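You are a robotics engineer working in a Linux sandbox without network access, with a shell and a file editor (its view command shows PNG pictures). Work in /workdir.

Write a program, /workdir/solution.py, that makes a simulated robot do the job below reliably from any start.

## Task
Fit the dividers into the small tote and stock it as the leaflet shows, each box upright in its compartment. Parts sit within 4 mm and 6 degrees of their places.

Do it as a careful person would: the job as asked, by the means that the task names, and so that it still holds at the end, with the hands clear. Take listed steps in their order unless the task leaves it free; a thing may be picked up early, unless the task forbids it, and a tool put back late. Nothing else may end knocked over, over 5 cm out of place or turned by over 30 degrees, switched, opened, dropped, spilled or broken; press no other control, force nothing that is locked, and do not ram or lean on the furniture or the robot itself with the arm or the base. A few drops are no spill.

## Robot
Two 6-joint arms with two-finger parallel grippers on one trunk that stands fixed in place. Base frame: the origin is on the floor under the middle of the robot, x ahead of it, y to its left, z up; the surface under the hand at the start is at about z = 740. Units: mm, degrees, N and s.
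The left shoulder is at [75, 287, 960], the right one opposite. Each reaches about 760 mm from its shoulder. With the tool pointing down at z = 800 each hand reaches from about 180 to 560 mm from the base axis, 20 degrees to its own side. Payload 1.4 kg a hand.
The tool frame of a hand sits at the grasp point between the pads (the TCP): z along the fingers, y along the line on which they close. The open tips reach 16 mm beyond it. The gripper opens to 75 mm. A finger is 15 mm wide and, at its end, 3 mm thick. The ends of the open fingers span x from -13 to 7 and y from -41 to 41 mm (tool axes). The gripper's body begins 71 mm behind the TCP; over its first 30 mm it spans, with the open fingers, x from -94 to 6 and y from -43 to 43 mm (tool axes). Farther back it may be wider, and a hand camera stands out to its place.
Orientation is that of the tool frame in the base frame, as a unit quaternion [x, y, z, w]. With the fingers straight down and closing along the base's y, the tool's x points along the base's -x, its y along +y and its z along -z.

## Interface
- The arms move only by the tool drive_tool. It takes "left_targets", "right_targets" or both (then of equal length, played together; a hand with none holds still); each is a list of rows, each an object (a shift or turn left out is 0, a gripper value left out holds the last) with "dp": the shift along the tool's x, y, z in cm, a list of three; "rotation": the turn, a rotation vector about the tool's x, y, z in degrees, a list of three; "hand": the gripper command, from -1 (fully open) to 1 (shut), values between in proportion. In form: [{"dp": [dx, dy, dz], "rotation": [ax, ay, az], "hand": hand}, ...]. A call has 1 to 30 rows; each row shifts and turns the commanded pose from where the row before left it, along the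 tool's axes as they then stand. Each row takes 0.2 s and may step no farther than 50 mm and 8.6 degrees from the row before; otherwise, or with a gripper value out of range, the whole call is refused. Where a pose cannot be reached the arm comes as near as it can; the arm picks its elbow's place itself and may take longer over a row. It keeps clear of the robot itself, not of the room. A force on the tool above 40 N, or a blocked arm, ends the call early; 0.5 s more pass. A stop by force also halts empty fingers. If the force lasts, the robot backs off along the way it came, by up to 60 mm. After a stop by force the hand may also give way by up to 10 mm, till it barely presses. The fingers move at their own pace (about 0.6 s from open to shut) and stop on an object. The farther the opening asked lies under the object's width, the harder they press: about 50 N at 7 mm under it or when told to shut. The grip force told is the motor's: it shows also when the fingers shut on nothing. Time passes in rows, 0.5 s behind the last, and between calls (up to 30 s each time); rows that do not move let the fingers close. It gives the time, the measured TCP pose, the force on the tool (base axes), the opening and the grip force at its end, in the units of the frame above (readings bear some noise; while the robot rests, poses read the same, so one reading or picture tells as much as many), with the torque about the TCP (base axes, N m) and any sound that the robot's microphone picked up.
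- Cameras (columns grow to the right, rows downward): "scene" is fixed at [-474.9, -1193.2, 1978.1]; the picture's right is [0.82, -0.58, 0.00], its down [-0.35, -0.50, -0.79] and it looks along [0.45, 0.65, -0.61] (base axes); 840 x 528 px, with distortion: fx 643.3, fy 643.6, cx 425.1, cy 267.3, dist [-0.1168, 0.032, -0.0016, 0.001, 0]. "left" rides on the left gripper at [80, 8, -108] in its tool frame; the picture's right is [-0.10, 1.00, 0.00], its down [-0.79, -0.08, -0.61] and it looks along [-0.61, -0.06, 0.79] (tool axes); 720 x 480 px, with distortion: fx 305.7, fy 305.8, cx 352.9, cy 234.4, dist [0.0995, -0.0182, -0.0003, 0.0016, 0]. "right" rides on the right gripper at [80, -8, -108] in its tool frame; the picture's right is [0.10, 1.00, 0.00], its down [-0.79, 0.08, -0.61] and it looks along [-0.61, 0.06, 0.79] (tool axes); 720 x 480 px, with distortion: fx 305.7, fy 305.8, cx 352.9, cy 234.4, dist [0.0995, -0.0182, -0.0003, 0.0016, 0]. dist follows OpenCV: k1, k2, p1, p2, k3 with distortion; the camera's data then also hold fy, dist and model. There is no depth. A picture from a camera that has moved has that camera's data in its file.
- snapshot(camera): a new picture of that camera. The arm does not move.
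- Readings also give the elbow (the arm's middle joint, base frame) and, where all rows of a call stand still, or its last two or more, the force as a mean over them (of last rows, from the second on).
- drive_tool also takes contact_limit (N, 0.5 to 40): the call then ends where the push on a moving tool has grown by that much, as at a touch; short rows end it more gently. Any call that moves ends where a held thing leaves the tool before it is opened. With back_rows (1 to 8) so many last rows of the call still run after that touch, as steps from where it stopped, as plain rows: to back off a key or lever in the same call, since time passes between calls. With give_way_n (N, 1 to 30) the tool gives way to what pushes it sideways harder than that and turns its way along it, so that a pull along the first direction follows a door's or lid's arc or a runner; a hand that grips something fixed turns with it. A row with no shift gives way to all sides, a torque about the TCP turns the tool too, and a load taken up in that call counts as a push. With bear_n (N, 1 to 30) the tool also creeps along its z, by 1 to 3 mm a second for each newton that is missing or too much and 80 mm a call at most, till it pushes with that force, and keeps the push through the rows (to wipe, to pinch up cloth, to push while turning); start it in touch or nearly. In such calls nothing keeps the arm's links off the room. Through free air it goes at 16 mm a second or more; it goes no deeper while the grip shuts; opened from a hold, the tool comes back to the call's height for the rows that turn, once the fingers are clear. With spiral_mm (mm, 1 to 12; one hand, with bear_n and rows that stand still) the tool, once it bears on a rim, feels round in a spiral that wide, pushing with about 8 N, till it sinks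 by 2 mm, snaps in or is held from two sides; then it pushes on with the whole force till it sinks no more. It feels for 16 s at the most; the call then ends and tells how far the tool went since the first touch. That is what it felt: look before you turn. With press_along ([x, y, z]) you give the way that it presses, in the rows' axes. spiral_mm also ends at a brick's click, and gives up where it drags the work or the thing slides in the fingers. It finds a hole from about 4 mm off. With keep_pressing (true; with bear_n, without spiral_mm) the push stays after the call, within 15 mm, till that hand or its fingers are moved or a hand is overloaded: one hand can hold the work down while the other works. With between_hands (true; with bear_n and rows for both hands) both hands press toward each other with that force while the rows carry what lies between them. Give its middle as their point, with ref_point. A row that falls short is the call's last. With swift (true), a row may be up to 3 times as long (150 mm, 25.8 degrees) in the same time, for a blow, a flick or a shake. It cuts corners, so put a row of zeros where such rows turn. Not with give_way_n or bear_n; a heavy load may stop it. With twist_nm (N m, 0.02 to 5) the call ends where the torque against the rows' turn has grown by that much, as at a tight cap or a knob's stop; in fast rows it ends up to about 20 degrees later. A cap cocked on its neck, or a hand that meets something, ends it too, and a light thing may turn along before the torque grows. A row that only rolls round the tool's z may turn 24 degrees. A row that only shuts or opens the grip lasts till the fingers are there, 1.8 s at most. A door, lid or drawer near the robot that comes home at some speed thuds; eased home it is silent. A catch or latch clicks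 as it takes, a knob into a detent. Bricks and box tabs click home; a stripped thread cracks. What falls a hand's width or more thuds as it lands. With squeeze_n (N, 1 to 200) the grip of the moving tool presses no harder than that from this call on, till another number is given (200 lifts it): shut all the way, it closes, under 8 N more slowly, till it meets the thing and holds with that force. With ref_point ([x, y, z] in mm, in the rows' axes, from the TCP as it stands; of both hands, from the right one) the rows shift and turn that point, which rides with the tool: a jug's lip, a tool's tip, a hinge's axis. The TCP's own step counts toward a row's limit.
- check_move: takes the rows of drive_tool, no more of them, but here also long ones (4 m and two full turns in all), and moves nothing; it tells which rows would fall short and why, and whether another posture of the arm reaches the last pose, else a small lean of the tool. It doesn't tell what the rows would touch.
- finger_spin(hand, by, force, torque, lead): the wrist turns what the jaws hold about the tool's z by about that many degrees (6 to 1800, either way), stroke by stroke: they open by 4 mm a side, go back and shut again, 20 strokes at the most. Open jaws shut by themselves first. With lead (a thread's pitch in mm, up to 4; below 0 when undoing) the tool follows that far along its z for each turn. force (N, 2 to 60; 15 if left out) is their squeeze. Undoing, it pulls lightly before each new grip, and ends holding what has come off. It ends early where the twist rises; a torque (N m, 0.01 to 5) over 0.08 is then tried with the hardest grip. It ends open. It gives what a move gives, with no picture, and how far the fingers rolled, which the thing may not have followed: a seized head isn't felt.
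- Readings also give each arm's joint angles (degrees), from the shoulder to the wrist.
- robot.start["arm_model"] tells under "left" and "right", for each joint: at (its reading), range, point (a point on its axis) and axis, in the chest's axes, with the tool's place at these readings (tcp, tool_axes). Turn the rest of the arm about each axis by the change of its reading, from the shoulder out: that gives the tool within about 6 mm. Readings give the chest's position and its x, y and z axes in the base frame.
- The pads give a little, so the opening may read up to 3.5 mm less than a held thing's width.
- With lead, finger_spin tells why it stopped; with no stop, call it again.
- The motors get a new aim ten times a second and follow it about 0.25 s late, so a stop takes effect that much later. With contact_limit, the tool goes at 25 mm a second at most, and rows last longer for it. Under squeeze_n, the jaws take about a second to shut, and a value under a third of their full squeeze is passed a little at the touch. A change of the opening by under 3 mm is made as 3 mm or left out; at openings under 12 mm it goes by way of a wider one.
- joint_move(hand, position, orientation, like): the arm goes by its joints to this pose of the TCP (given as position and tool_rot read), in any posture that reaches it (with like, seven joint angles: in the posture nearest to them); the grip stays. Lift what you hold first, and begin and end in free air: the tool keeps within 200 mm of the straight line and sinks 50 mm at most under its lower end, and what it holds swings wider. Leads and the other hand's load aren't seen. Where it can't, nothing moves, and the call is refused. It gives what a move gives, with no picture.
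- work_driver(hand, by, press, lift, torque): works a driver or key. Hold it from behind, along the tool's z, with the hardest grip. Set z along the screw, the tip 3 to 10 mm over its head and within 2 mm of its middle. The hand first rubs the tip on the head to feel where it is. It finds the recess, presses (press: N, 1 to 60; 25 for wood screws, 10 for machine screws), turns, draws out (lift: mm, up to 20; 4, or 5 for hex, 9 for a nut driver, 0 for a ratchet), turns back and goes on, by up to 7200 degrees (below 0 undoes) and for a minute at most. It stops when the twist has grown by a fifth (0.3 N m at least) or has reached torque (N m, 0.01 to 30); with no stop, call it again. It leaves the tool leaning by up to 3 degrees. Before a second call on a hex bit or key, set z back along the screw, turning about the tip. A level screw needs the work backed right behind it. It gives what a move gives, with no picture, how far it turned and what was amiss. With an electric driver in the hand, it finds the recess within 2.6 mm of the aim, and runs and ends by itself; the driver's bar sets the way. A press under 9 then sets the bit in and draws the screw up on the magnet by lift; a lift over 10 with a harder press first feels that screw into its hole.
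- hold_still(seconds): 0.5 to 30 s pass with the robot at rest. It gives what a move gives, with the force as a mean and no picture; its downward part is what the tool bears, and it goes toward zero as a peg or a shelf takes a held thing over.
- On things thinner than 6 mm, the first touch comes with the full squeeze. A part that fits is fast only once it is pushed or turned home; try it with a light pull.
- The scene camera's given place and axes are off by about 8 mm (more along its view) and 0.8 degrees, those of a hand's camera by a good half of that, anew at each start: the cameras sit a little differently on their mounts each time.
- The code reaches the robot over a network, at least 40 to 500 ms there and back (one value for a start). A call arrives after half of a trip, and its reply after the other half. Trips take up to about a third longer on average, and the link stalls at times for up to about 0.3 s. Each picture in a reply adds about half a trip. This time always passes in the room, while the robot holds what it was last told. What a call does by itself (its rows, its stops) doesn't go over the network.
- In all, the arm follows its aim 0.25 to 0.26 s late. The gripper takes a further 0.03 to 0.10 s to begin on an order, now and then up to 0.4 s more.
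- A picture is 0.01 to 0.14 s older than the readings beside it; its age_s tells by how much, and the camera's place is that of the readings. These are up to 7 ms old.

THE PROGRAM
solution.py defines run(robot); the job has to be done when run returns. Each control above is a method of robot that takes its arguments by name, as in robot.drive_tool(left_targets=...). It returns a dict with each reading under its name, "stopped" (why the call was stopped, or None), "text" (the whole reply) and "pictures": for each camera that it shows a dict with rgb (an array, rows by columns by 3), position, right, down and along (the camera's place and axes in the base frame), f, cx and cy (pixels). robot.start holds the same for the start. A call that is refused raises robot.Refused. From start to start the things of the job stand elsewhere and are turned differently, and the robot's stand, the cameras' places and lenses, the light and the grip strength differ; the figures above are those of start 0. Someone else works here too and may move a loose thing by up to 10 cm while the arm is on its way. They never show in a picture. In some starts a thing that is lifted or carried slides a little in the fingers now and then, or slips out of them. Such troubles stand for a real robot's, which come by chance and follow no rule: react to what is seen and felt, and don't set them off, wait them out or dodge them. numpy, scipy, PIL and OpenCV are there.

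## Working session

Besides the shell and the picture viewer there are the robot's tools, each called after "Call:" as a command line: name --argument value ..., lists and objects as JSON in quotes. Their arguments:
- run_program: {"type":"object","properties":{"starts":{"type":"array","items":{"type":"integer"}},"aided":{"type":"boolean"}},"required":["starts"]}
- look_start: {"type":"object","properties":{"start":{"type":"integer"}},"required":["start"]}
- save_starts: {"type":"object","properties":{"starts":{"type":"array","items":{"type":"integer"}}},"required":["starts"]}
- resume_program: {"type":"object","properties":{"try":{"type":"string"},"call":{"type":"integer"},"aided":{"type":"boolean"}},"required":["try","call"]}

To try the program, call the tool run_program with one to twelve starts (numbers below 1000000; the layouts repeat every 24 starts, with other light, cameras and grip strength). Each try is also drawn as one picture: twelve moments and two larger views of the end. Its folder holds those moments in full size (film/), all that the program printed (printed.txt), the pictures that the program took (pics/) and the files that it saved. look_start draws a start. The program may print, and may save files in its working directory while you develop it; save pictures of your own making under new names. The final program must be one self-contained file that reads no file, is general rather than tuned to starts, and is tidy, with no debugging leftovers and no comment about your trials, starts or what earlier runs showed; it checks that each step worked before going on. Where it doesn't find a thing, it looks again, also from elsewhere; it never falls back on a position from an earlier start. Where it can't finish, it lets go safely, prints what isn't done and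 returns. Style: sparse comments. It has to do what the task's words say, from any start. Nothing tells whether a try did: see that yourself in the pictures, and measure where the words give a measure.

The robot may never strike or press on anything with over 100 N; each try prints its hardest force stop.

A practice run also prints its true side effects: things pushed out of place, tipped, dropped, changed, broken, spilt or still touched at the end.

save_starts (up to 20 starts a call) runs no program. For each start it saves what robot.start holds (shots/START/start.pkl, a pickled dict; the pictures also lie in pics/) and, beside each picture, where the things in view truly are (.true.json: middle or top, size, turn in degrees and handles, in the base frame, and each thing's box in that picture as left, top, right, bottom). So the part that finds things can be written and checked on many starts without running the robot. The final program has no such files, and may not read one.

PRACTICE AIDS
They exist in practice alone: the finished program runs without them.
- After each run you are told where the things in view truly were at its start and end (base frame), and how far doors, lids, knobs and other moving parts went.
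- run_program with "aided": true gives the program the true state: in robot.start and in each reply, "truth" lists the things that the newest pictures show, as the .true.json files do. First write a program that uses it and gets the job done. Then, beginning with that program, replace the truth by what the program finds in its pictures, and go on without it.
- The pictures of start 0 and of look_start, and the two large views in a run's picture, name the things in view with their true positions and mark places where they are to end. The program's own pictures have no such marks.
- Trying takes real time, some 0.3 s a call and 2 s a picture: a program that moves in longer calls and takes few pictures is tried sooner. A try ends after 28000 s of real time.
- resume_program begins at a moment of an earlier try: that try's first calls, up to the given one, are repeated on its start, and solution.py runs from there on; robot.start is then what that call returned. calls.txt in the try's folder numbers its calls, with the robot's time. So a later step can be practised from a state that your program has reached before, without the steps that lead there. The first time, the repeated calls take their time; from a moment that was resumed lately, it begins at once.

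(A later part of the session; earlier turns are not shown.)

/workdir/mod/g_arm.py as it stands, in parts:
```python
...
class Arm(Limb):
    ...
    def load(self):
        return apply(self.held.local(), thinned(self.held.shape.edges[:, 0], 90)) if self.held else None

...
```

```bash
cd /workdir && cat mod/j_do.py mod/z_debug.py
```

```text
# ---------------------------------------------------------------- handling

RIM = 35 - FLOOR
CRUISE = 868
SLIDE = np.array([1, 0.1, 1, 0.1, 1, 0.1])


class Handler(Planner):
    def steer(self, arm, target, error, tries, watchers=(), leash=10):
        """Corrects the tool toward target() until the pictures put error() at 1 or less; False if it stays far off."""
        def astray():
            return norm((target() - arm.pose())[:3, 3]) > leash

        for _ in range(tries):
            for _ in range(2):
                if error() > 0.8 and not astray():
                    arm.settle(target())
            for watcher in (*watchers, arm):
                self.look(watcher)
            note("steer", round(error(), 2), to_twist(inverse(target()) @ arm.pose()))
            if error() <= 1 or astray():
                break
        return error() < 2.5 and not astray()

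    def widest(self, arm, thing, T, tool):
        """The widest opening that leaves the fingers some room beside the thing at T, and that room."""
        q, solids = arm.reach(tool), self.obstacles(but=[thing])
        rooms = {opening: min(arm.clearance(q, solids, opening, between=thing.solids(T))[0], 4)
                 for opening in openings_of(thing.kind)}
        return max(rooms.items(), key=lambda item: item[1])

    @staticmethod
    def holding(arm):
        return arm.held and abs(arm.opening - 2 * arm.held.shape.half[1] + 1) < (4 if arm.held.kind in BOXES else 1.2)

    def approach(self, arm, thing, grasp):
        """Brings the open fingers round a thing."""
        planned = thing.pose()

        def target():
            if thing not in self.world.things or norm(to_twist(inverse(planned) @ thing.pose())) > 8:
                raise Mishap(f"the {thing.name} is not where it was")
            return thing.pose() @ grasp

        def error():
            return max(abs(to_twist(inverse(target()) @ arm.pose())) / (3, 1.8, 2.5, 1.2, 1.5, 1.2))

        self.park(self.other(arm))
        arm.set_opening(self.widest(arm, thing, planned, target())[0])
        self.travel(arm, arm.reach(arm.raised(target(), max(CRUISE - target()[2, 3], 45))))
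        if self.look(arm).get(thing, 0) < 0.6 and self.look(arm).get(thing, 0) < 0.6:
            self.setbacks.append((arm, target()))
            self.world.lose(thing)
            raise Mishap(f"the {thing.name} is not seen at its place")
        if self.widest(arm, thing, thing.pose(), target())[1] < -1:
            raise Mishap(f"there is no room to take the {thing.name}")
        arm.glide(shift(z=28) @ target(), dither=DITHER[2:])
        self.look(arm)
        arm.glide(target())
        if not self.steer(arm, target, error, 3, leash=12):
            self.setbacks.append((arm, target()))
            raise Mishap(f"the fingers do not get round the {thing.name}")

    def grip(self, arm, thing, grasp):
        self.approach(arm, thing, grasp)
        # The pads square the thing up; its y axis is then the one on which they close.
        seen = inverse(arm.pose()) @ thing.pose() @ turns_of(thing.kind)
        seen = seen[np.argmax(seen[:, 1, 1])]
        pitch = np.degrees(np.arctan2(seen[0, 2], seen[0, 0]))
        thing.attach(arm, pose(seen[:3, 3] * [1, 0, 1]) @ turn(Y, pitch), (1.2, 0.6, 1.2, 0.5, 1, 0.5))
        arm.held = thing
        arm.set_opening(0, squeeze_n=25 if thing.kind in BOXES else 200)
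        note("grip", arm.opening)
        if not self.holding(arm):
            raise Mishap(f"the {thing.name} is not in the grip")
        if thing.kind in BOXES:
            thing.shape = thing.shape.squeezed(arm.opening + 0.3)

    def check_hold(self, arm, watcher=None):
        """Finds in pictures how the load sits in the fingers."""
        thing = arm.held
        for looseness in (1.5, 5, 15):
            thing.loosen(looseness * SLIDE)
            share = self.look(watcher or arm).get(thing, 0)
            note("hold", arm.opening, to_twist(inverse(thing.local())))
            if share > 0.55 and self.holding(arm):
                return
        raise Mishap(f"the {thing.name} has slipped")

    def hoist(self, arm):
        """Lifts the load until it clears everything that stands on the table."""
        lowest = apply(arm.held.pose(), arm.held.shape.half * CORNERS)[:, 2].min()
        arm.lift(max(TABLE + 112 - lowest, 0))
        self.check_hold(arm)

    def let_go(self, arm, T, sigma):
        thing = arm.held
        opening = self.widest(arm, thing, T, arm.pose())[0]
        arm.held, thing.shape = None, SHAPES[thing.kind]
        if self.over_tote(T[None, :3, 3])[0]:
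            thing.attach(self.tote, inverse(self.tote.pose()) @ T, sigma)
        else:
            thing.attach(None, T, sigma * np.array(ON_TABLE))
        arm.set_opening(opening)
        arm.bias = np.zeros(6)
        arm.glide(shift(z=26) @ arm.pose(), 8, DITHER[:0])
        arm.lift(max(CRUISE - arm.pose()[2, 3], 25))
        self.look(arm)

    def facing(self, arm, goal):
        """The like turn of a goal that suits the arm's present hold best, or None."""
        thing = arm.held
        goals = goal @ turns_of(thing.kind)
        cost = self.strain(arm, thing, goal, inverse(thing.local())[None], 80, least=-2)[0]
        return goals[np.argmin(cost)] if cost.min() < np.inf else None

    def follower(self, goal):
        """A function that gives the goal, which moves with the tote if it lies in it."""
        local = inverse(self.tote.pose()) @ goal
        return (lambda: self.tote.pose() @ local) if self.over_tote(goal[None, :3, 3])[0] else (lambda: goal)

    def set_box(self, arm, goal, from_above=True):
        box, place = arm.held, self.follower(goal)

        def tool(rise):
            return shift(z=rise) @ place() @ inverse(box.local())

        def miss(rise):
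            return to_twist(inverse(shift(z=rise) @ place()) @ box.pose())

        def stage(rise, tolerance, tries, speed, leash=10):
            arm.glide(tool(rise), speed)
            box.loosen(0.4 * SLIDE)
            if not self.steer(arm, lambda: tool(rise), lambda: max(abs(miss(rise)) / tolerance), tries, leash=leash):
                raise Mishap(f"the {box.name} does not go down to its place")

        if from_above:
            self.travel(arm, arm.reach(arm.raised(tool(0), 112)))
            self.check_hold(arm)
            stage(RIM + 7, (2, 2, 3, 1.5, 1.5, 2), 4, 15, leash=25)
            stage(RIM - 18, (2.5, 2.5, 4, 1.5, 1.5, 2), 2, 6)
        stage(5, (1.3, 1.3, 2.5, 1, 1, 1.5), 3, 12)
        for _ in range(4):
            arm.settle(tool(-0.5))
            if max(abs(miss(0)[:3]) / (1, 1, 1.5)) < 1:
                break
        note("down", miss(0))
        self.let_go(arm, place() @ from_twist(miss(0) * ON_TABLE), (1.5, 1.5, 0.4, 0.3, 0.3, 1.5))
        note("SET", misfit(box.kind, box.pose(), place()))

    def watch(self, arm, place):
        """Brings the other hand's camera to where it sees both ends of the divider and of its place."""
        divider, watcher = arm.held, self.other(arm)
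        half = divider.shape.half[0]
        marks = apply(place, np.vstack([grid((-half, half), [0], RIM + np.array([-22, 8, 38])),
                                        grid((-half - 6, half + 6), (-25, 25), [38])]))

        def worth(eyes, visible):
            sight = eyes - marks.mean(0)
            return visible.mean(1) ** 6 * (1 - norm(sight) / 800) * (0.4 + abs(sight @ place[:3, 1]) / norm(sight))

        sweep = np.vstack([arm.bulk(), arm.bulk(arm.reach(place @ inverse(divider.local())))])
        q, rating, visible = self.viewpoint(watcher, marks, worth, (150, 380), sweep, 8000)
        note("watch", rating, visible * 1)
        self.travel(watcher, q)
        self.check_hold(arm, watcher)

    def insert(self, arm, goal):
        """Tips one end of a divider in, slides it to the wall, levels it and lowers it home."""
        divider, watcher, place = arm.held, self.other(arm), self.follower(goal)
        half = divider.shape.half[0]

        def placed(rise, dip=0, slide=0):
            return place() @ shift(low * slide, 0, rise - 30) @ turn(Y, low * np.degrees(dip / half)) @ shift(z=30)

        def tool(*where):
            return placed(*where) @ inverse(divider.local())

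        def ends(*where):
            """Where the two bottom corners are from their places, the low one first."""
            corners = np.array([[low * half, 0, -30], [-low * half, 0, -30]])
            return (apply(divider.pose(), corners) - apply(placed(*where), corners)) @ place()[:3, :3] * [low, 1, 1]

        def stage(where, tolerance, tries, leash=11):
            arm.glide(tool(*where), 8)
            self.tote.loosen((0.7, 0.7, 0, 0, 0, 0.3))
            divider.loosen((0.4, 0.2, 0.4, 0.2, 0.4, 0.1))
            if not self.steer(arm, lambda: tool(*where), lambda: (abs(ends(*where)) / tolerance).max(),
                              tries, [watcher], leash):
                note("ends", where, ends(*where).ravel())
                raise Mishap(f"the {divider.name} does not go into its slots")
            note("ends", where, ends(*where).ravel())

        margins = {}
        for low in (-1, 1):
            margins[low] = min(joint_margin(arm.joints_for(tool(RIM + 12, 7, -2))), 10)
        low = max(margins, key=margins.get)
        self.travel(arm, arm.reach(arm.raised(tool(0, 7, -2), RIM + 30)))
        self.check_hold(arm)
        self.watch(arm, place())
        stage((RIM + 12, 7, -2), (1.2, 1.5, 2.5), 5, leash=25)
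        stage((RIM + 1, 7, -2), (1.8, 2, 3), 1)
        stage((RIM + 1, 7, 0.5), (1.5, 1.5, 2.5), 2)
        stage((RIM - 10, 0, 0), (4, 2.5, 4), 2)
        stage((36, 0, 0), (4, 1.5, 4), 2)
        stage((12, 0, 0), (4, 3, 4), 2)
        stage((-2, 0, 0), (4, 3, 3.5), 2)
        note("home", ends(0).ravel())
        self.let_go(arm, divider.pose(), (0.7, 0.7, 1.5, 0.5, 0.5, 0.3))
        self.look(watcher)
        note("SEATED", ends(0).ravel())

    def drag(self, move):
        """Moves a stand over the table by one of its dividers."""
        arm, divider, start = move.arm, move.thing, move.thing.pose()
        riders = [thing for thing in self.world.of_kind(divider.kind) if thing is not divider and not thing.parent]
        self.grip(arm, divider, move.grasp)
        before = divider.pose()
        try:
            arm.glide(move.goal @ inverse(start) @ arm.pose(), 4)
        finally:
            twist = to_twist(inverse(start) @ divider.pose() @ inverse(before) @ start) * ON_TABLE
            D = start @ from_twist(twist) @ inverse(start)
            note("dragged", twist, to_twist(inverse(start) @ move.goal))
            for rider in riders:
                rider.attach(None, D @ rider.pose(), (3, 3, 0.1, 0.05, 0.05, 3))
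            place, half = self.world.stands[divider.kind]
            self.world.stands[divider.kind] = D @ place, half
            self.let_go(arm, D @ start, (2, 2, 0, 0, 0, 2))

    def nudge(self, move):
        """Sets a box right within its compartment."""
        self.grip(move.arm, move.thing, move.grasp)
        T = move.thing.pose()
        self.set_box(move.arm, T @ inverse(from_twist(misfit(move.thing.kind, T, move.goal))), from_above=False)

    def deliver(self, arm, place):
        """Brings the load to place(), with a few tries."""
        thing = arm.held
        for tries_left in (2, 1, 0):
            try:
                self.hoist(arm)
                goal = self.facing(arm, place())
                if goal is None:
                    raise Mishap(f"the {thing.name} cannot be brought to its place in this hold")
                return self.set_box(arm, goal) if thing.kind in BOXES else self.insert(arm, goal)
            except Mishap as mishap:
                note("RETRY", mishap)
                if not (tries_left and self.holding(arm)):
                    raise

    def carry(self, move):
        place = self.follower(move.goal)
        self.grip(move.arm, move.thing, move.grasp)
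        self.deliver(move.arm, place)

    def put_down(self, arm):
        """Sets a box that could not be delivered on a free spot of the table."""
        box = arm.held
        for spot in self.free_spots(box, arm.pose()[:2, 3] * [0.7, 1]):
            if self.facing(arm, spot) is not None:
                return self.deliver(arm, lambda: spot)
        raise Mishap(f"there is no place to put the {box.name} down")


# ---------------------------------------------------------------- the job

SLOTS = [slot for step in STEPS for slot in step]


class Job(Handler):
    def __init__(self, robot):
        super().__init__(robot)
        self.dragged, self.corrections = set(), collections.Counter()
        self.inspected, self.focus = False, None

    def note_stands(self):
        for kind in DIVIDERS:
            poses = np.array([thing.pose() for thing in self.world.of_kind(kind) if not thing.parent])
            if len(poses) == COUNTS[kind]:
                self.world.stands[kind] = (pose([*poses[:, :2, 3].mean(0), TABLE + 11], poses[0, :3, :3]),
                                           np.array([68, 22 * len(poses) - 8, 11]))

    def well_placed(self, slot):
        thing = self.occupant(slot)
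        if thing is None:
            return False
        twist = misfit(thing.kind, thing.pose(), self.tote.pose() @ slot[1])
        if thing.kind in BOXES:
            return norm(twist[:2]) < 2.8 and twist[2] < 3 and norm(twist[3:]) < 4.2
        return abs(twist[1]) < 3.2 and twist[2] + abs(np.radians(twist[4])) * thing.shape.half[0] < 4

    def correct(self, slot):
        """Sets right what stands askew in a slot; False if that has been tried enough."""
        thing = self.occupant(slot)
        if thing is None or self.well_placed(slot) or self.corrections[thing] >= 2:
            return False
        self.corrections[thing] += 1
        self.inspect(apply(thing.pose(), thing.shape.half * CORNERS[1::2] * [1, 1, 1.1]))
        if thing is self.occupant(slot) and not self.well_placed(slot):
            move = self.best_move(thing, thing.pose(), self.tote.pose() @ slot[1], {})
            note("CORRECT", thing.kind, move.cost, misfit(thing.kind, thing.pose(), move.goal))
            if move.arm:
                (self.nudge if thing.kind in BOXES else self.carry)(move)
        return True

    def fill(self, slots):
        kind = slots[0][0]
        if kind in self.world.stands and kind not in self.dragged:
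            move = self.plan_drag(kind, slots)
            if move.arm:
                note("DRAG", kind, move.arm.side, move.cost, to_twist(move.grasp), move.goal[:3, 3])
                self.focus = move.thing.pose()
                self.drag(move)
            self.dragged.add(kind)
            return
        move = self.plan(slots)
        if not move.arm:
            self.focus = None
            raise Mishap(f"no way is found to fill the place of a {kind} one")
        note("MOVE", move.thing.kind, move.arm.side, move.cost, to_twist(move.grasp), move.thing.pose()[:3, 3], move.goal[:3, 3])
        self.focus = move.thing.pose()
        self.carry(move)

    def advance(self):
        """Does the next thing; False when nothing is left to do."""
        if self.missing():
            self.survey()
        self.note_stands()
        for step in STEPS:
            empty = [slot for slot in step if not self.occupant(slot)]
            if any(map(self.correct, step)) or empty and (self.fill(empty) or True):
                self.inspected = False
                return True
        if self.inspected:
            return False
        for arm in self.arms:
            self.park(self.other(arm))
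            self.inspect(apply(self.tote.pose(), CORNERS[1::2] * [105, 155, 60]), [arm], (220, 400))
        self.inspected = True
        return True

    def recover(self):
        """Empties the hands, lifts them clear and looks at the place of the mishap."""
        for arm in self.arms:
            thing = arm.held
            if self.holding(arm):
                if thing.kind in DIVIDERS:
                    raise RuntimeError("held")
                self.put_down(arm)
            elif thing:
                self.focus, arm.held = thing.pose(), None
                self.world.lose(thing)
                self.look(arm)
                arm.set_opening(openings_of(thing.kind)[-1])
            if arm.pose()[2, 3] < CRUISE:
                arm.lift(CRUISE - arm.pose()[2, 3])
        if self.focus is not None:
            self.inspect(self.focus[:3, 3] * [1, 1, 0] + grid((-90, 90), (-90, 90), [TABLE + 40]), ranges=(250, 400))

    def do(self):
        for arm in self.arms:
            self.world.see(arm, self.robot.start["pictures"][arm.side])
            arm.resync()
        mishaps, troubled = 0, False
        for _ in range(70):
            try:
                if troubled:
                    self.recover()
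                troubled = False
                if not self.advance():
                    break
            except Mishap as mishap:
                note("MISHAP", mishap)
                print(mishap)
                mishaps, troubled = mishaps + 1, True
                if mishaps > 5:
                    break
        for arm in self.arms:
            self.park(arm)
        print(*[int(self.well_placed(slot)) for slot in SLOTS], sep="")


def run(robot):
    Job(robot).do()




# ---------------------------------------------------------------- development only
import time as _time, pickle as _pickle, traceback as _tb, os as _os
np.set_printoptions(precision=2, suppress=True, linewidth=220)
_NAMES = {'small tote': 'tote', 'long divider': 'long', 'short divider': 'short', 'candle bulb box': 'blue', 'gauze box': 'pink', 'loose tea box': 'red', 'hand cream box': 'orange', 'ear plug box': 'purple', 'small battery box': 'green'}
_D = dict(n=0, t0=_time.time(), calls=[], job=None, truth=None, sim=0)


def note(*a):
    with open('log.txt', 'a') as f:
        print(f"[{_D['n']:3d}]", *[round(float(x), 2) if isinstance(x, (float, np.floating)) else x for x in a], file=f)


def _overlay(world, arm, view, ag):
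    im = np.clip(view.rgb, 0, 255).astype(np.uint8)
    cs, _ = cv2.findContours(view.covered.astype(np.uint8), cv2.RETR_LIST, cv2.CHAIN_APPROX_NONE); cv2.drawContours(im, cs, -1, (255, 0, 255), 1)
    for t, e in world.in_sight(arm, view, world.things).items():
        T = inverse(arm.camera.pose()) @ t.pose(); uv = view.lens.pixels(apply(T, e[:, 0])); o = view.edge_offsets(T, e, 2)[0]
        for p, k in zip(uv, o): cv2.circle(im, tuple((p * 16).round().astype(int)), 12, (0, 255, 0) if abs(k) < .9 else (255, 0, 0), -1, cv2.LINE_AA, 4)
        cv2.putText(im, f"{t.kind[:3]}{ag.get(t, -1):.2f}", tuple(uv.mean(0).astype(int)), 0, .4, (255, 255, 0))
    return im


_see = World.see


def _see_logged(self, arm, picture):
    self.notes = []
    t = _time.time()
    ag = _see(self, arm, picture)
    _D['n'] += 1
    note('  see', arm.side[0], round(_time.time() - t, 1), ' '.join(f'{k.kind[:3]}{"*" if k.parent in self.arms else ""}{v:.2f}' for k, v in ag.items()))
    for k in self.notes:
        if k[-1] is not False and k[-1] is not np.False_ and k[0] != 'shade' or k[0] == 'review': note('       ', *k)
    if _os.path.exists('log.txt'):
        cv2.imwrite(f"v{_D['n']:03d}.jpg", _overlay(self, arm, self.view, ag)[..., ::-1], [1, 88])
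    return ag


World.see = _see_logged


class _Recorder:
    def __init__(self, robot):
        self.robot, self.start, self.Refused = robot, robot.start, robot.Refused

    def __getattr__(self, name):
        def call(**k):
            r = getattr(self.robot, name)(**k)
            _D['calls'].append((name, k, r))
            _D['sim'] = r.get('time', _D['sim'])
            if r.get('stopped'): note('STOPPED', r['stopped'])
            snd = [l for l in r.get('text', '').split('\n') if 'sound' in l.lower() or 'hear' in l.lower()]
            if snd: note('SOUND', snd)
            return r
        return call


_run = run
_init = Job.__init__


def _init2(self, robot):
    _D['job'] = self
    _init(self, robot)


Job.__init__ = _init2


def _report():
    job = _D['job']
    truth = {}
    for name, k, r in _D['calls']:
        if name == 'snapshot' and r.get('truth'):
            _D['truth'] = r['truth']
    for t in job.world.things:
        if t.parent is job.tote: note('FINAL', t.kind, to_twist(t.local()))
    note('FINAL tote', to_twist(job.tote.pose()))


def run(robot):
    cv2.setNumThreads(1)
    try:
        _run(_Recorder(robot))
        _report()
    except Exception:
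        note(_tb.format_exc())
        print(_tb.format_exc()[-500:])
    finally:
        print('pictures', _D['n'], 'calls', len(_D['calls']), 'sim', _D['sim'], 'real', round(_time.time() - _D['t0']))
        _pickle.dump(dict(start=robot.start, calls=_D['calls']), open('log.pkl', 'wb'))
```

```bash
cd /workdir && ls; ls -d */ | head -50; ls tries* 2>/dev/null | head -40; cat tmp/sub.py tmp/fin.py tmp/t5.py tmp/lib.py tmp/lg.sh
```

```text
build.sh
mod
pics
runs
shots
solution.py
src
start0
tmp
mod/
pics/
runs/
shots/
src/
start0/
tmp/
def sub(f,a,b):
    f='/workdir/mod/'+f if '/' not in f else f
    s=open(f).read(); assert s.count(a)==1,(f,a,s.count(a)); open(f,'w').write(s.replace(a,b))
def between(f,a,b,new):
    f='/workdir/mod/'+f
    s=open(f).read(); assert s.count(a)==1,(f,a,s.count(a)); i=s.index(a); j=s.index(b,i); open(f,'w').write(s[:i]+new+s[j:])
import sys,pickle,re,numpy as np
sys.path.insert(0,'/workdir/tmp')
exec(open('/workdir/tmp/lib.py').read().split('def overlay')[0])
for run in sys.argv[1:]:
    d=pickle.load(open(f'/workdir/runs/{run}/log.pkl','rb'));log=open(f'/workdir/runs/{run}/log.txt').read()
    S=[r['truth'] for n,k,r in d['calls'] if n=='snapshot' and r.get('truth')]
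    est=[(m[0],np.array(m[1].split(),float)) for m in re.findall(r'FINAL (\w+) \[(.*?)\]',log)]
    out=[]
    if S:
        th={(t['name'],tuple(t['centre'])):t for s in S[-2:] for t in s}.values()
        tote=[t for t in th if 'tote' in t['name']][0];T=pose(tote['centre'])@turn(Z,wrap(tote['yaw']-90,180))
        for kind,L in SLOTS:
            c=[t for t in th if NAMES.get(t['name'])==kind and norm(apply(inverse(T),np.array([t['centre']]))[0]-L[:3,3])<20]
            e=[v[:3]-L[:3,3] for k,v in est if k==kind and norm(v[:3]-L[:3,3])<20]
            p=(apply(inverse(T),np.array([c[0]['centre']]))[0]-L[:3,3]) if c else None
            out.append(f"{kind[:2]} "+(f"{p[0]:.0f},{p[1]:.0f}" if c else '?')+(f"({e[0][0]:.1f},{e[0][1]:.1f})" if e else '(?)'))
    print(run,*[f"{w}{log.count(w)}" for w in ('RETRY','MISHAP','CORRECT','forget','REFUSED','SOUND')],'\n  ',' '.join(out))
exec(open('/workdir/tmp/lib.py').read())
class R: pass
def setup(s,cls=None):
    r=R();r.start=pickle.load(open(f'/workdir/shots/{s}/start.pkl','rb'));c=(cls or Planner)(r);w=c.world;c.surveyed=True
    th={}
    for f in glob.glob(f'/workdir/shots/{s}/pics/*.true.json'):
        for t in json.load(open(f))['things']: th[(t['name'],tuple(t['centre']))]=t
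    for t in th.values():
        k=NAMES[t['name']];y=wrap(t['yaw']-90,180) if k=='tote' else t['yaw']
        w.things.append(Thing(w.state,k,None,pose(t['centre'])@turn(Z,y),0))
    w.things.append(Thing(w.state,'leaflet',None,shift(c.tote.pose()[0,3]+175,c.tote.pose()[1,3],868),0))
    for k,L in(('long',65),('short',65)):
        D=w.of_kind(k);w.stands[k]=(pose(np.r_[np.mean([d.pose()[:2,3] for d in D],0),751],D[0].pose()[:3,:3]),np.array([L,22*len(D)-8,11.]))
    return c
def desc(g):
    z=g[:3,2];p=np.degrees(np.arctan2(z[:2]@(-g[:2,0])/max(norm(g[:2,0]),1e-9),-z[2]));return f"p{p:.0f}o{norm(g[:2,3]):.0f}"
if __name__=='__main__':
  for s in eval(sys.argv[1]):
    c=setup(s);out=[];t0=time.time()
    for step in STEPS:
        kind=step[0][0]
        if kind in DIVIDERS:
            m=c.plan_drag(kind,step)
            if m.arm:
                D=m.goal@inverse(m.thing.pose());P,h=c.world.stands[kind];c.world.stands[kind]=(D@P,h)
                for d in c.world.of_kind(kind): d.anchor=D@d.anchor
                out.append(f"DRAG{kind[0]}:{m.arm.side[0]}{desc(m.grasp)}c{m.cost:.0f}{((D@P)[:2,3]-P[:2,3]).round()}{heading(D):.0f}")
        for it in range(9):
            slots=[sl for sl in step if not c.occupant(sl)]
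            if sum(k=='green' for k,_ in slots)==1 and len(slots)==1 or not slots: break
            m=c.plan(slots)
            if not m.arm:
                out.append('FAIL'+str([(k,l[:2,3].round().tolist()) for k,l in slots]))
                for k,l in slots:
                    f=[t for t in c.loose() if t.kind==k]
                    if f: out.append(str(f[0].pose()[:2,3].round()));f[0].anchor=c.tote.pose()@l
                break
            cost,arm,thing,g,goal=m;thing.anchor=goal
            rel=not any(norm((c.tote.pose()@l)[:3,3]-goal[:3,3])<1 for k,l in slots)
            if cost>9 or rel: out.append(f"{thing.kind[:3]}:{arm.side[0]}{desc(g)}c{cost:.0f}{'R' if rel else ''}")
        else: out.append('LOOP')
    print(s,round(time.time()-t0),*out,flush=True)
import glob,pickle,time,sys,json
exec(''.join(open(f).read() for f in sorted(glob.glob('/workdir/mod/[a-y]_*.py'))))
np.set_printoptions(precision=2,suppress=True,linewidth=220)
NAMES={'small tote':'tote','long divider':'long','short divider':'short','candle bulb box':'blue','gauze box':'pink','loose tea box':'red','hand cream box':'orange','ear plug box':'purple','small battery box':'green'}
def overlay(world,arm,view,ag,sc=1):
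    im=np.clip(view.rgb,0,255).astype(np.uint8);im=cv2.resize(im,None,fx=sc,fy=sc,interpolation=cv2.INTER_CUBIC)
    cs,_=cv2.findContours(cv2.resize(view.covered.astype(np.uint8),None,fx=sc,fy=sc,interpolation=0),cv2.RETR_LIST,cv2.CHAIN_APPROX_NONE);cv2.drawContours(im,cs,-1,(255,0,255),1)
    for t,e in world.in_sight(arm,view,list(world.things)+[t for t in ag if t not in world.things and t.kind=='fingers']).items():
        T=inverse(arm.camera.pose())@t.pose();uv=view.lens.pixels(apply(T,e[:,0]));o=view.edge_offsets(T,e,2)[0]
        for p,k in zip(uv,o): cv2.circle(im,tuple((((p+.5)*sc-.5)*16).round().astype(int)),12,(0,255,0) if abs(k)<.9 else (255,0,0),-1,cv2.LINE_AA,4)
        cv2.putText(im,f"{t.kind[:3]}{ag.get(t,-1):.2f}",tuple((uv.mean(0)*sc).astype(int)),0,.4,(255,255,0))
    return im
def montage(ims,cols,f='/workdir/tmp/a.png',sc=1):
    ims=[cv2.resize(i,None,fx=sc,fy=sc,interpolation=cv2.INTER_AREA) for i in ims]
    while len(ims)%cols: ims.append(ims[0]*0)
    cv2.imwrite(f,np.vstack([np.hstack(ims[i:i+cols]) for i in range(0,len(ims),cols)])[...,::-1])
def compare(world,truth):
    out=[];A=[];B=[]
    for t in world.things:
        c=[u for u in truth if NAMES.get(u['name'])==t.kind]
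        T=t.pose()
        if not c: out.append((t.kind,T[:3,3].round().tolist()));continue
        u=min(c,key=lambda u:norm(T[:2,3]-u['centre'][:2]));out.append((t.kind,(T[:3,3]-u['centre']).round(1).tolist(),round(float(wrap(heading(T)-u['yaw'],90)),1)))
    return out
#!/bin/bash
# lg.sh run from to
awk -v a=${2:-0} -v b=${3:-9999} '{n=substr($0,2,3)+0; if(substr($0,1,1)!="[" || (n>=a&&n<=b)) print}' /workdir/runs/$1/log.txt | cut -c1-${W:-190}
```

View /workdir/start0/pics/000_scene.png

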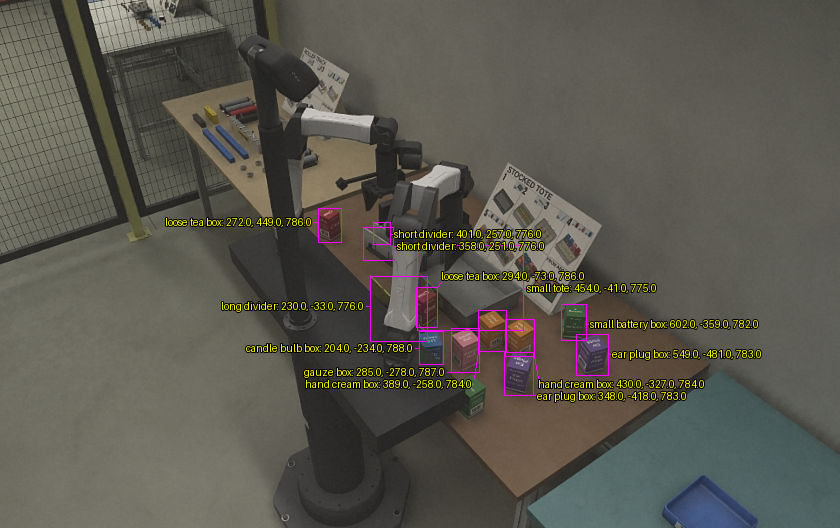

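```bash
cd /workdir && ls runs; grep -n "review short\|review long\|CORRECT\|SEATED" runs/014_start5/log.txt | cut -c1-170 | head -50; grep -n "RETRY\|MISHAP" runs/014_start22/log.txt; W=200 tmp/lg.sh 014_start22 266 280
```

```text
002_start1
004_start7
005_start7
006_start12
006_start5
006_start7
007_start7
008_start12
008_start5
009_start16
009_start5
010_start0
010_start5
011_start0
012_start0
012_start22
012_start5
013_start0
013_start22
013_start5
014_start0
014_start22
014_start5
38:[ 15]         review long 0.62 0.62 65 0.62 0.62 [-0. -0.  0. -0. -0.  0.] False
52:[ 21]         review short 0.64 0.46 53 0.64 0.46 [-0. -0. -0.  0.  0.  0.] False
89:[ 40] SEATED [-1.48  0.18 -0.22 -1.48  0.   -0.27]
142:[ 66] SEATED [-0.7   0.43  0.43 -0.7   0.54  0.15]
202:[ 98] SEATED [-0.79 -0.46  0.28 -0.79 -0.4  -0.03]
256:[126] SEATED [-0.77  0.09 -0.14 -0.77  0.55 -0.33]
297:[146]         review short 0.49 0.43 81 0.81 0.81 [-0.2  0.2 -1.5  0.   0.2  0. ] True
307:[150] SEATED [-0.67 -0.05 -0.19 -0.67 -0.01  0.22]
321:[157]         review short 0.79 0.2 39 0.82 0.3 [ 0.   0.3 -0.3  1.1 -0.1 -0.1] False
329:[160]         review short 0.83 0.3 41 0.82 0.3 [ 0.   0.1 -0.3  0.7 -0.  -0.1] False
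332:[161] CORRECT blue 1.0 [ 3.26  0.61 -0.53 -0.13 -0.02  0.62]
364:[173]         review short 0.68 0.25 44 0.73 0.42 [-0.1  0.1 -0.1  1.1 -0.1  0.1] False
367:[174]         review short 0.76 0.33 49 0.82 0.5 [-0.2  0.2 -0.1  0.8  0.1 -0. ] False
370:[175]         review short 0.77 0.33 53 0.83 0.5 [-0.2  0.4 -0.2  0.9  0.1 -0. ] False
373:[176]         review short 0.74 0.25 46 0.76 0.33 [-0.1  0.5  0.2  1.9  0.1  0. ] False
376:[177]         review short 0.72 0.25 46 0.78 0.42 [-0.1  0.4  0.   1.1  0.1  0. ] False
380:[178]         review short 0.77 0.33 53 0.81 0.5 [-0.2  0.3 -0.1  0.7  0.1  0. ] False
397:[185]         review short 0.73 0.31 37 1.0 1.0 [-0.1 -3.7 -0.7 -8.4  0.1 -0.3] True
408:[188]         review short 0.83 0.1 53 0.87 0.22 [-0.   0.1 -1.1 -0.2  0.  -0. ] False
414:[190]         review short 0.64 0.61 61 0.64 0.61 [-0. -0.  0.  0. -0. -0.] False
415:[190] CORRECT short 1.01 [ 0.54 -4.52  0.1  -8.76 -0.17 -0.07]
417:[191]         review short 0.78 0.08 77 1.0 1.0 [-0.1  1.6 -0.6  2.7  0.1 -0. ] True
669:[268] CORRECT orange 11.38 [-3.05  0.49 -0.03 -0.08 -0.19 -0.18]
449:[187] RETRY the orange box does not go down to its place
641:[243] MISHAP the red box is not where it was
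726:[270] RETRY the purple box does not go down to its place
742:[274] RETRY the purple box does not go down to its place
[266]   see r 0.2 pur0.98
[266] steer 0.66 [ 1.97  0.92  1.64  0.03  0.14 -0.1 ]
[266] grip 49.5
[267]   see r 0.2 pur*0.98
[267] hold 48.5 [ -3.18  -0.26  35.94   0.21 171.24  -0.29]
[268]   see r 0.9 gre0.71 ora0.92 lon0.95 sho0.96 pur*0.83 ora0.81 red0.86 red0.73 lea1.00 lon0.71 sho1.00 sho0.74 gre0.75 tot0.95 pin0.89
[268]         review green 0.71 0.26 78 0.71 0.26 [-0. -0.  0.  0.  0.  0.] False
[268]         review red 0.73 0.33 67 0.73 0.33 [ 0.  -0.1  0.   0.   0.   0.1] False
[268]         review green 0.75 0.3 63 0.75 0.3 [ 0.  -0.1  0.   0.   0.   0.1] False
[268] hold 48.5 [ -3.44  -0.3   36.24   0.41 171.2   -0.17]
[269]   see r 0.7 gre0.70 ora0.90 blu1.00 lon0.97 sho0.93 pur*0.88 ora0.91 red0.83 red0.72 lea1.00 lon0.75 sho0.97 sho0.85 gre0.82 tot0.94
[269]         review green 0.7 0.28 69 0.7 0.28 [-0.  0. -0. -0.  0.  0.] False
[269]         review red 0.72 0.25 64 0.7 0.21 [ 0.  -0.   0.   0.   0.   0.2] False
[269] steer 0.96 [-0.43  0.35 -2.82 -0.08 -0.22  0.02]
[270]   see r 0.8 gre0.73 ora1.00 blu0.95 lon0.86 sho0.98 pur*0.79 ora0.94 red0.77 red0.73 lon0.83 sho1.00 sho0.93 gre0.80 tot0.87
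[270]         review green 0.73 0.34 70 0.72 0.32 [0.  0.  0.  0.  0.  0.2] False
[270]         review red 0.77 0.09 44 0.77 0.09 [0.1 0.  0.  0.  0.  0.3] False
[270]         review red 0.73 0.29 64 0.75 0.33 [ 0.  -0.   0.   0.   0.   0.1] False
[270] steer 3.91 [ -1.44  -1.77 -15.63  -0.44   0.35  -0.21]
[270] RETRY the purple box does not go down to its place
[271]   see r 0.9 gre0.71 ora0.92 blu1.00 lon0.97 sho0.99 pur*0.83 ora0.87 red0.85 red0.70 lea1.00 lon0.71 sho1.00 sho0.69 gre0.76 tot0.96 pin0.87
[271]         review green 0.71 0.26 78 0.73 0.32 [-0.   0.1  0.   0.   0.   0. ] False
[271]         review red 0.7 0.26 67 0.7 0.26 [ 0. -0. -0.  0. -0. -0.] False
[271]         review green 0.76 0.35 63 0.76 0.35 [ 0.  -0.   0.   0.   0.   0.1] False
[271] hold 48.5 [ -3.55  -0.39  35.87   0.51 170.12  -0.07]
[272]   see r 0.7 gre0.76 ora0.96 lon0.97 sho0.96 pur*0.84 ora0.93 red0.88 red0.75 lea1.00 lon0.86 sho1.00 sho0.79 gre0.75 tot0.96 pin1.00
[272]         review green 0.75 0.3 63 0.71 0.22 [-0. -0.  0.  0.  0.  0.] False
[272] hold 48.5 [ -3.66  -0.36  36.02   0.57 170.09  -0.12]
[273]   see r 0.6 gre0.76 ora1.00 blu1.00 lon0.97 sho0.98 pur*0.84 ora0.96 red0.83 red0.77 lon0.92 sho1.00 sho0.83 gre0.83 tot0.92
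[273] steer 0.83 [1.83 1.59 1.69 0.23 0.24 0.04]
[274]   see r 1.1 gre0.76 ora0.94 blu0.98 lon1.00 sho1.00 pur*0.90 ora0.94 red0.81 red0.76 lon0.83 sho0.97 sho0.00 gre0.81 tot0.82
[274]         review purple 0.24 0.08 58 0.9 0.88 [-1.7 -0.1  2.1  0.1  1.3  0. ] True
[274]         review red 0.81 0.25 47 0.79 0.23 [0.  0.  0.  0.  0.  0.3] False
[274]         review red 0.76 0.35 63 0.76 0.35 [0.1 0.  0.  0.  0.  0.2] False
[274] steer 4.23 [ -1.    -0.15 -17.08  -0.63   0.68  -0.12]
[274] RETRY the purple box does not go down to its place
[275]   see r 0.6 gre0.74 ora0.91 blu1.00 lon0.97 sho0.94 pur*0.84 ora0.93 red0.85 red0.75 lea1.00 lon0.86 sho0.94 sho0.71 gre0.79 tot0.95 pin0.92
[275] hold 48.5 [ -3.68  -0.37  35.21   0.66 168.4   -0.12]
[276]   see r 0.7 gre0.68 ora0.96 lon0.97 sho0.96 pur*0.84 ora0.81 red0.86 red0.69 lea1.00 lon0.87 sho0.93 sho0.68 gre0.79 tot0.93 pin0.88
[276]         review green 0.68 0.23 78 0.68 0.23 [-0.  0. -0.  0. -0.  0.] False
[276]         review red 0.69 0.2 65 0.69 0.2 [ 0. -0. -0.  0. -0. -0.] False
[276] hold 48.5 [ -3.88  -0.4   35.44   0.75 168.31  -0.17]
[277]   see r 0.8 gre0.72 ora1.00 blu1.00 lon0.81 sho1.00 pur*0.78 ora0.85 red0.79 red0.75 lea1.00 lon0.69 sho1.00 sho0.87 gre0.77 tot0.82
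[277]         review red 0.79 0.23 48 0.81 0.31 [0.  0.1 0.  0.  0.  0.2] False
[277]         review red 0.75 0.33 64 0.73 0.33 [0.  0.  0.  0.  0.  0.1] False
[277]         review green 0.77 0.32 57 0.77 0.32 [ 0. -0.  0.  0.  0.  0.] False
[277] steer 1.67 [ 1.38 -0.62  4.82  0.39  0.31 -0.05]
[278]   see r 0.6 gre0.73 ora1.00 blu1.00 lon0.97 sho0.98 pur*0.83 ora0.94 red0.83 red0.78 lea1.00 lon0.67 sho1.00 sho0.79 gre0.81 tot0.88
[278] steer 0.37 [-0.42  0.78 -0.41  0.07 -0.01  0.15]
[279]   see r 0.6 gre0.74 ora0.94 blu0.98 lon0.94 sho1.00 pur*0.85 ora0.96 red0.83 red0.79 sho0.97 sho1.00 gre0.81 tot0.96
[279]         review green 0.74 0.35 66 0.74 0.35 [ 0. -0.  0.  0.  0.  0.] False
[279]         review red 0.83 0.22 41 0.83 0.22 [-0.1  0.   0.   0.   0.   0.4] False
[279] steer 0.57 [ 0.38 -0.57 -2.4  -0.02  0.17 -0.04]
[280]   see r 0.7 pur0.97 gre0.70 sho1.00 pur*0.85 ora0.79 red0.81 red0.80 sho0.87 sho1.00 gre0.69 tot0.96
[280]         review green 0.7 0.0 46 0.7 0.0 [-0.  0. -0.  0. -0.  0.] False
[280]         review orange 0.79 0.25 42 0.79 0.25 [ 0.1  0.   0.   0.   0.  -0. ] False
[280]         review red 0.81 0.12 36 0.78 0.0 [-0.5 -0.   0.   0.   0.   0.2] False
[280] steer 0.88 [ 1.18 -1.02 -0.06  0.05 -0.06  0.  ]
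[280] down [-0.38 -0.73  1.32  0.21 -0.17 -0.04]
```

```bash
cd /workdir && cat tmp/mm.py; python tmp/mm.py tmp/a.png 2 1 runs/014_start22/v269.jpg runs/014_start22/v270.jpg runs/014_start22/v274.jpg runs/014_start22/v278.jpg; cat tmp/calls.py; python tmp/calls.py 014_start22 269 270 right
```

```text
import sys,cv2,numpy as np
out=sys.argv[1]; cols=int(sys.argv[2]); sc=float(sys.argv[3])
ims=[]
for f in sys.argv[4:]:
    im=cv2.imread(f); im=cv2.resize(im,(int(720*sc),int(480*sc)),interpolation=cv2.INTER_CUBIC if sc>1 else cv2.INTER_AREA)
    cv2.putText(im,f.split('/')[-1][:-4],(5,20),0,.6,(0,255,255),1); ims.append(im)
while len(ims)%cols: ims.append(np.zeros_like(ims[0]))
cv2.imwrite(out,np.vstack([np.hstack(ims[i:i+cols]) for i in range(0,len(ims),cols)]))
import pickle,sys
d=pickle.load(open(f'/workdir/runs/{sys.argv[1]}/log.pkl','rb'));n=2;a,b=int(sys.argv[2]),int(sys.argv[3]);s=sys.argv[4]
for i,(name,k,r) in enumerate(d['calls']):
    n+=name=='snapshot'
    if a<=n<=b and name!='snapshot':
        rows=k.get(s+'_targets',[])
        extra={x:r[x] for x in r if not any(x.startswith(p) for p in('left_','right_','chest','text','truth','pictures','time','stopped'))}
        print(i+1,n,name[:5],len(rows),rows[0].get('hand','') if rows else '',r['time'],r[s+'_position'],r[s+'_contact_force'],r[s+'_opening'],r[s+'_finger_force'],r['stopped'] or '',extra or '')
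720 269 drive 13  1312.6 [368.4, 27.0, 887.5] [-1.1, -1.9, 3.3] 48.5 21.5  {"right joints allow a turn about the tool's z of": [70.0, -160.0]}
722 270 drive 3  1314.9 [368.6, 24.9, 925.3] [-4.7, -7.0, -2.8] 48.5 21.4  {"right joints allow a turn about the tool's z of": [70.0, -160.0]}
```

View /workdir/tmp/a.png

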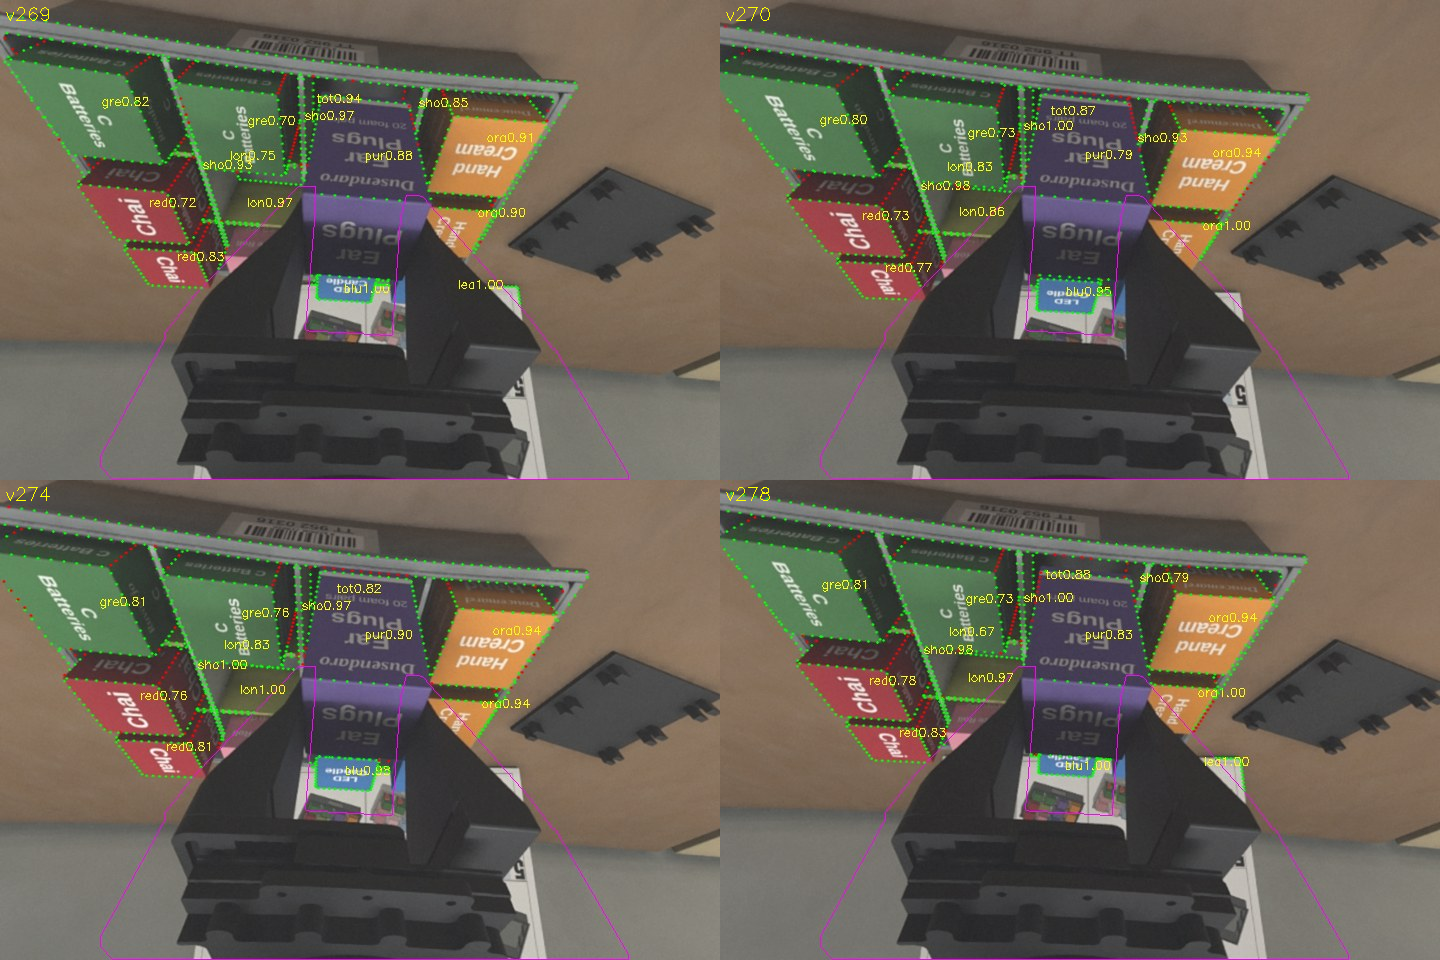

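```bash
cd /workdir && cat > tmp/tr.py <<'E'
import pickle,sys
d=pickle.load(open(f'/workdir/runs/{sys.argv[1]}/log.pkl','rb'));n=2;a,b=int(sys.argv[2]),int(sys.argv[3])
for i,(name,k,r) in enumerate(d['calls']):
    n+=name=='snapshot'
    if a<=n<=b and name=='snapshot':
        print(n,[(t['name'][:8],t['centre'],t['yaw']) for t in r.get('truth',[]) if any(w in t['name'] for w in sys.argv[4:])])
E
python tmp/tr.py 014_start22 268 281 tote plug long; python - <<'E'
import pickle
d=pickle.load(open('/workdir/runs/014_start22/log.pkl','rb'))
for i in range(714,745):
    name,k,r=d['calls'][i]
    if name!='snapshot': print(i+1,name,len(k.get('right_targets',[])),r['time'],r['right_position'],r['right_contact_force'],r['right_joint angles'])
    else: print(i+1,'snap')
print(d['calls'][720][2]['truth'][0])
E
```

```text
268 [('small to', [441.0, -12.0, 775.0], -90.0), ('long div', [408.0, -13.0, 774.0], -90.0), ('long div', [473.0, -13.0, 774.0], -90.0), ('ear plug', [373.0, 25.0, 902.0], -89.0), ('ear plug', [440.0, 25.0, 787.0], 90.0)]
269 [('small to', [441.0, -12.0, 775.0], -90.0), ('long div', [408.0, -13.0, 774.0], -90.0), ('long div', [473.0, -13.0, 774.0], -90.0), ('ear plug', [372.0, 24.0, 864.0], -90.0), ('ear plug', [440.0, 25.0, 787.0], 90.0)]
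270 [('small to', [441.0, -12.0, 775.0], -90.0), ('long div', [408.0, -13.0, 774.0], -90.0), ('long div', [473.0, -13.0, 774.0], -90.0), ('ear plug', [370.0, 22.0, 852.0], -89.0), ('ear plug', [440.0, 25.0, 787.0], 90.0)]
271 [('small to', [441.0, -12.0, 775.0], -90.0), ('long div', [408.0, -13.0, 774.0], -90.0), ('long div', [473.0, -13.0, 774.0], -90.0), ('ear plug', [370.0, 22.0, 890.0], -89.0), ('ear plug', [440.0, 25.0, 787.0], 90.0)]
272 [('small to', [441.0, -12.0, 775.0], -90.0), ('long div', [408.0, -13.0, 774.0], -90.0), ('long div', [473.0, -13.0, 774.0], -90.0), ('ear plug', [371.0, 22.0, 900.0], -90.0), ('ear plug', [440.0, 25.0, 787.0], 90.0)]
273 [('small to', [441.0, -12.0, 775.0], -90.0), ('long div', [408.0, -13.0, 774.0], -90.0), ('long div', [473.0, -13.0, 774.0], -90.0), ('ear plug', [370.0, 25.0, 860.0], -90.0), ('ear plug', [440.0, 25.0, 787.0], 90.0)]
274 [('small to', [441.0, -12.0, 775.0], -90.0), ('long div', [408.0, -13.0, 774.0], -90.0), ('long div', [473.0, -13.0, 774.0], -90.0), ('ear plug', [370.0, 24.0, 852.0], -90.0), ('ear plug', [440.0, 25.0, 787.0], 90.0)]
275 [('small to', [441.0, -12.0, 775.0], -90.0), ('long div', [408.0, -13.0, 774.0], -90.0), ('long div', [473.0, -13.0, 774.0], -90.0), ('ear plug', [369.0, 23.0, 885.0], -90.0), ('ear plug', [440.0, 25.0, 787.0], 90.0)]
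276 [('small to', [441.0, -12.0, 775.0], -90.0), ('long div', [408.0, -13.0, 774.0], -90.0), ('long div', [473.0, -13.0, 774.0], -90.0), ('ear plug', [371.0, 22.0, 892.0], -90.0), ('ear plug', [440.0, 25.0, 787.0], 90.0)]
277 [('small to', [441.0, -12.0, 775.0], -90.0), ('long div', [408.0, -13.0, 774.0], -90.0), ('long div', [473.0, -13.0, 774.0], -90.0), ('ear plug', [371.0, 23.0, 857.0], -90.0), ('ear plug', [440.0, 25.0, 787.0], 90.0)]
278 [('small to', [441.0, -12.0, 775.0], -90.0), ('long div', [408.0, -13.0, 774.0], -90.0), ('long div', [473.0, -13.0, 774.0], -90.0), ('ear plug', [372.0, 24.0, 862.0], -90.0), ('ear plug', [440.0, 25.0, 787.0], 90.0)]
279 [('small to', [441.0, -12.0, 775.0], -90.0), ('long div', [408.0, -13.0, 774.0], -90.0), ('long div', [473.0, -13.0, 774.0], -90.0), ('ear plug', [371.0, 23.0, 839.0], -90.0), ('ear plug', [440.0, 25.0, 787.0], 90.0)]
280 [('small to', [441.0, -12.0, 775.0], -90.0), ('long div', [408.0, -13.0, 774.0], -90.0), ('long div', [473.0, -13.0, 774.0], -90.0), ('ear plug', [371.0, 23.0, 793.0], -90.0), ('ear plug', [440.0, 25.0, 787.0], 90.0)]
281 [('small to', [441.0, -12.0, 775.0], -90.0), ('long div', [408.0, -13.0, 774.0], -90.0), ('long div', [473.0, -13.0, 774.0], -90.0), ('ear plug', [370.0, 23.0, 787.0], -90.0), ('ear plug', [440.0, 25.0, 787.0], 90.0)]
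715 snap
716 drive_tool 11 1303.9 [369.9, 25.4, 893.0] [2.3, 2.4, -0.2] [44.9, 43.7, 0.0, 63.1, 66.5, 95.7, 40.1]
717 drive_tool 8 1306.2 [368.7, 26.3, 893.0] [1.4, 1.7, -0.2] [45.1, 43.3, 0.0, 63.7, 66.0, 95.6, 40.2]
718 drive_tool 8 1308.4 [370.4, 27.8, 900.5] [-0.2, -0.1, 0.4] [45.0, 43.0, 0.0, 62.6, 66.7, 95.5, 40.3]
719 snap
720 drive_tool 13 1312.6 [368.4, 27.0, 887.5] [-1.1, -1.9, 3.3] [45.1, 42.1, 0.0, 67.2, 62.6, 95.5, 40.1]
721 snap
722 drive_tool 3 1314.9 [368.6, 24.9, 925.3] [-4.7, -7.0, -2.8] [44.9, 42.0, 0.0, 58.7, 71.5, 95.5, 39.9]
723 snap
724 drive_tool 1 1317.1 [369.4, 25.4, 934.1] [-2.9, -2.7, -1.1] [45.1, 42.1, 0.0, 56.5, 73.3, 96.2, 40.3]
725 joint_move 0 1317.9 [369.2, 25.6, 935.5] [-2.2, -3.8, -1.2] [45.1, 42.1, 0.0, 56.2, 73.7, 96.1, 40.3]
726 snap
727 drive_tool 11 1321.6 [368.7, 29.3, 895.4] [1.4, 1.2, 1.1] [45.5, 42.8, 0.0, 64.1, 65.3, 96.3, 41.0]
728 snap
729 drive_tool 12 1325.6 [369.1, 28.1, 886.6] [2.6, 1.9, 6.1] [45.4, 41.4, 0.0, 68.4, 61.1, 96.4, 40.7]
730 snap
731 drive_tool 3 1328.3 [368.3, 25.8, 919.6] [-3.1, -4.0, -1.8] [45.3, 41.4, 0.0, 61.0, 69.4, 96.3, 40.5]
732 snap
733 drive_tool 1 1330.0 [370.4, 25.2, 928.2] [0.7, 0.9, -0.8] [45.3, 41.2, 0.0, 59.2, 70.9, 97.2, 40.6]
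734 snap
735 drive_tool 11 1333.8 [369.3, 25.7, 889.5] [-2.8, -3.7, -0.8] [45.7, 41.3, 0.0, 67.8, 62.2, 97.8, 41.1]
736 drive_tool 8 1336.0 [370.3, 27.2, 893.3] [2.2, 3.7, -0.3] [45.7, 41.3, 0.0, 67.0, 62.7, 97.8, 41.2]
737 drive_tool 8 1338.3 [369.5, 27.2, 892.4] [0.0, 0.9, -0.3] [45.8, 41.3, 0.0, 67.3, 62.5, 97.7, 41.1]
738 snap
739 drive_tool 8 1341.7 [368.2, 26.9, 895.0] [-1.1, -2.4, -1.9] [45.8, 41.1, 0.0, 67.0, 63.2, 97.6, 41.2]
740 drive_tool 8 1344.0 [370.0, 28.8, 897.9] [0.0, 0.8, 0.1] [45.8, 41.1, 0.0, 66.4, 63.2, 97.7, 41.3]
741 snap
742 drive_tool 13 1348.0 [368.9, 28.1, 874.4] [-0.5, -0.8, -0.5] [45.9, 41.2, 0.0, 71.6, 57.7, 97.8, 41.2]
743 snap
744 drive_tool 12 1351.9 [368.6, 28.4, 828.9] [0.3, 0.0, -0.6] [46.1, 43.8, 0.0, 77.8, 48.9, 98.0, 41.3]
745 snap
{'name': 'small tote', 'centre': [441.0, -12.0, 775.0], 'size': [310.0, 210.0, 70.0], 'yaw': -90.0, 'tilt': 0, 'foot_top_z': [740.0, 810.0]}
```

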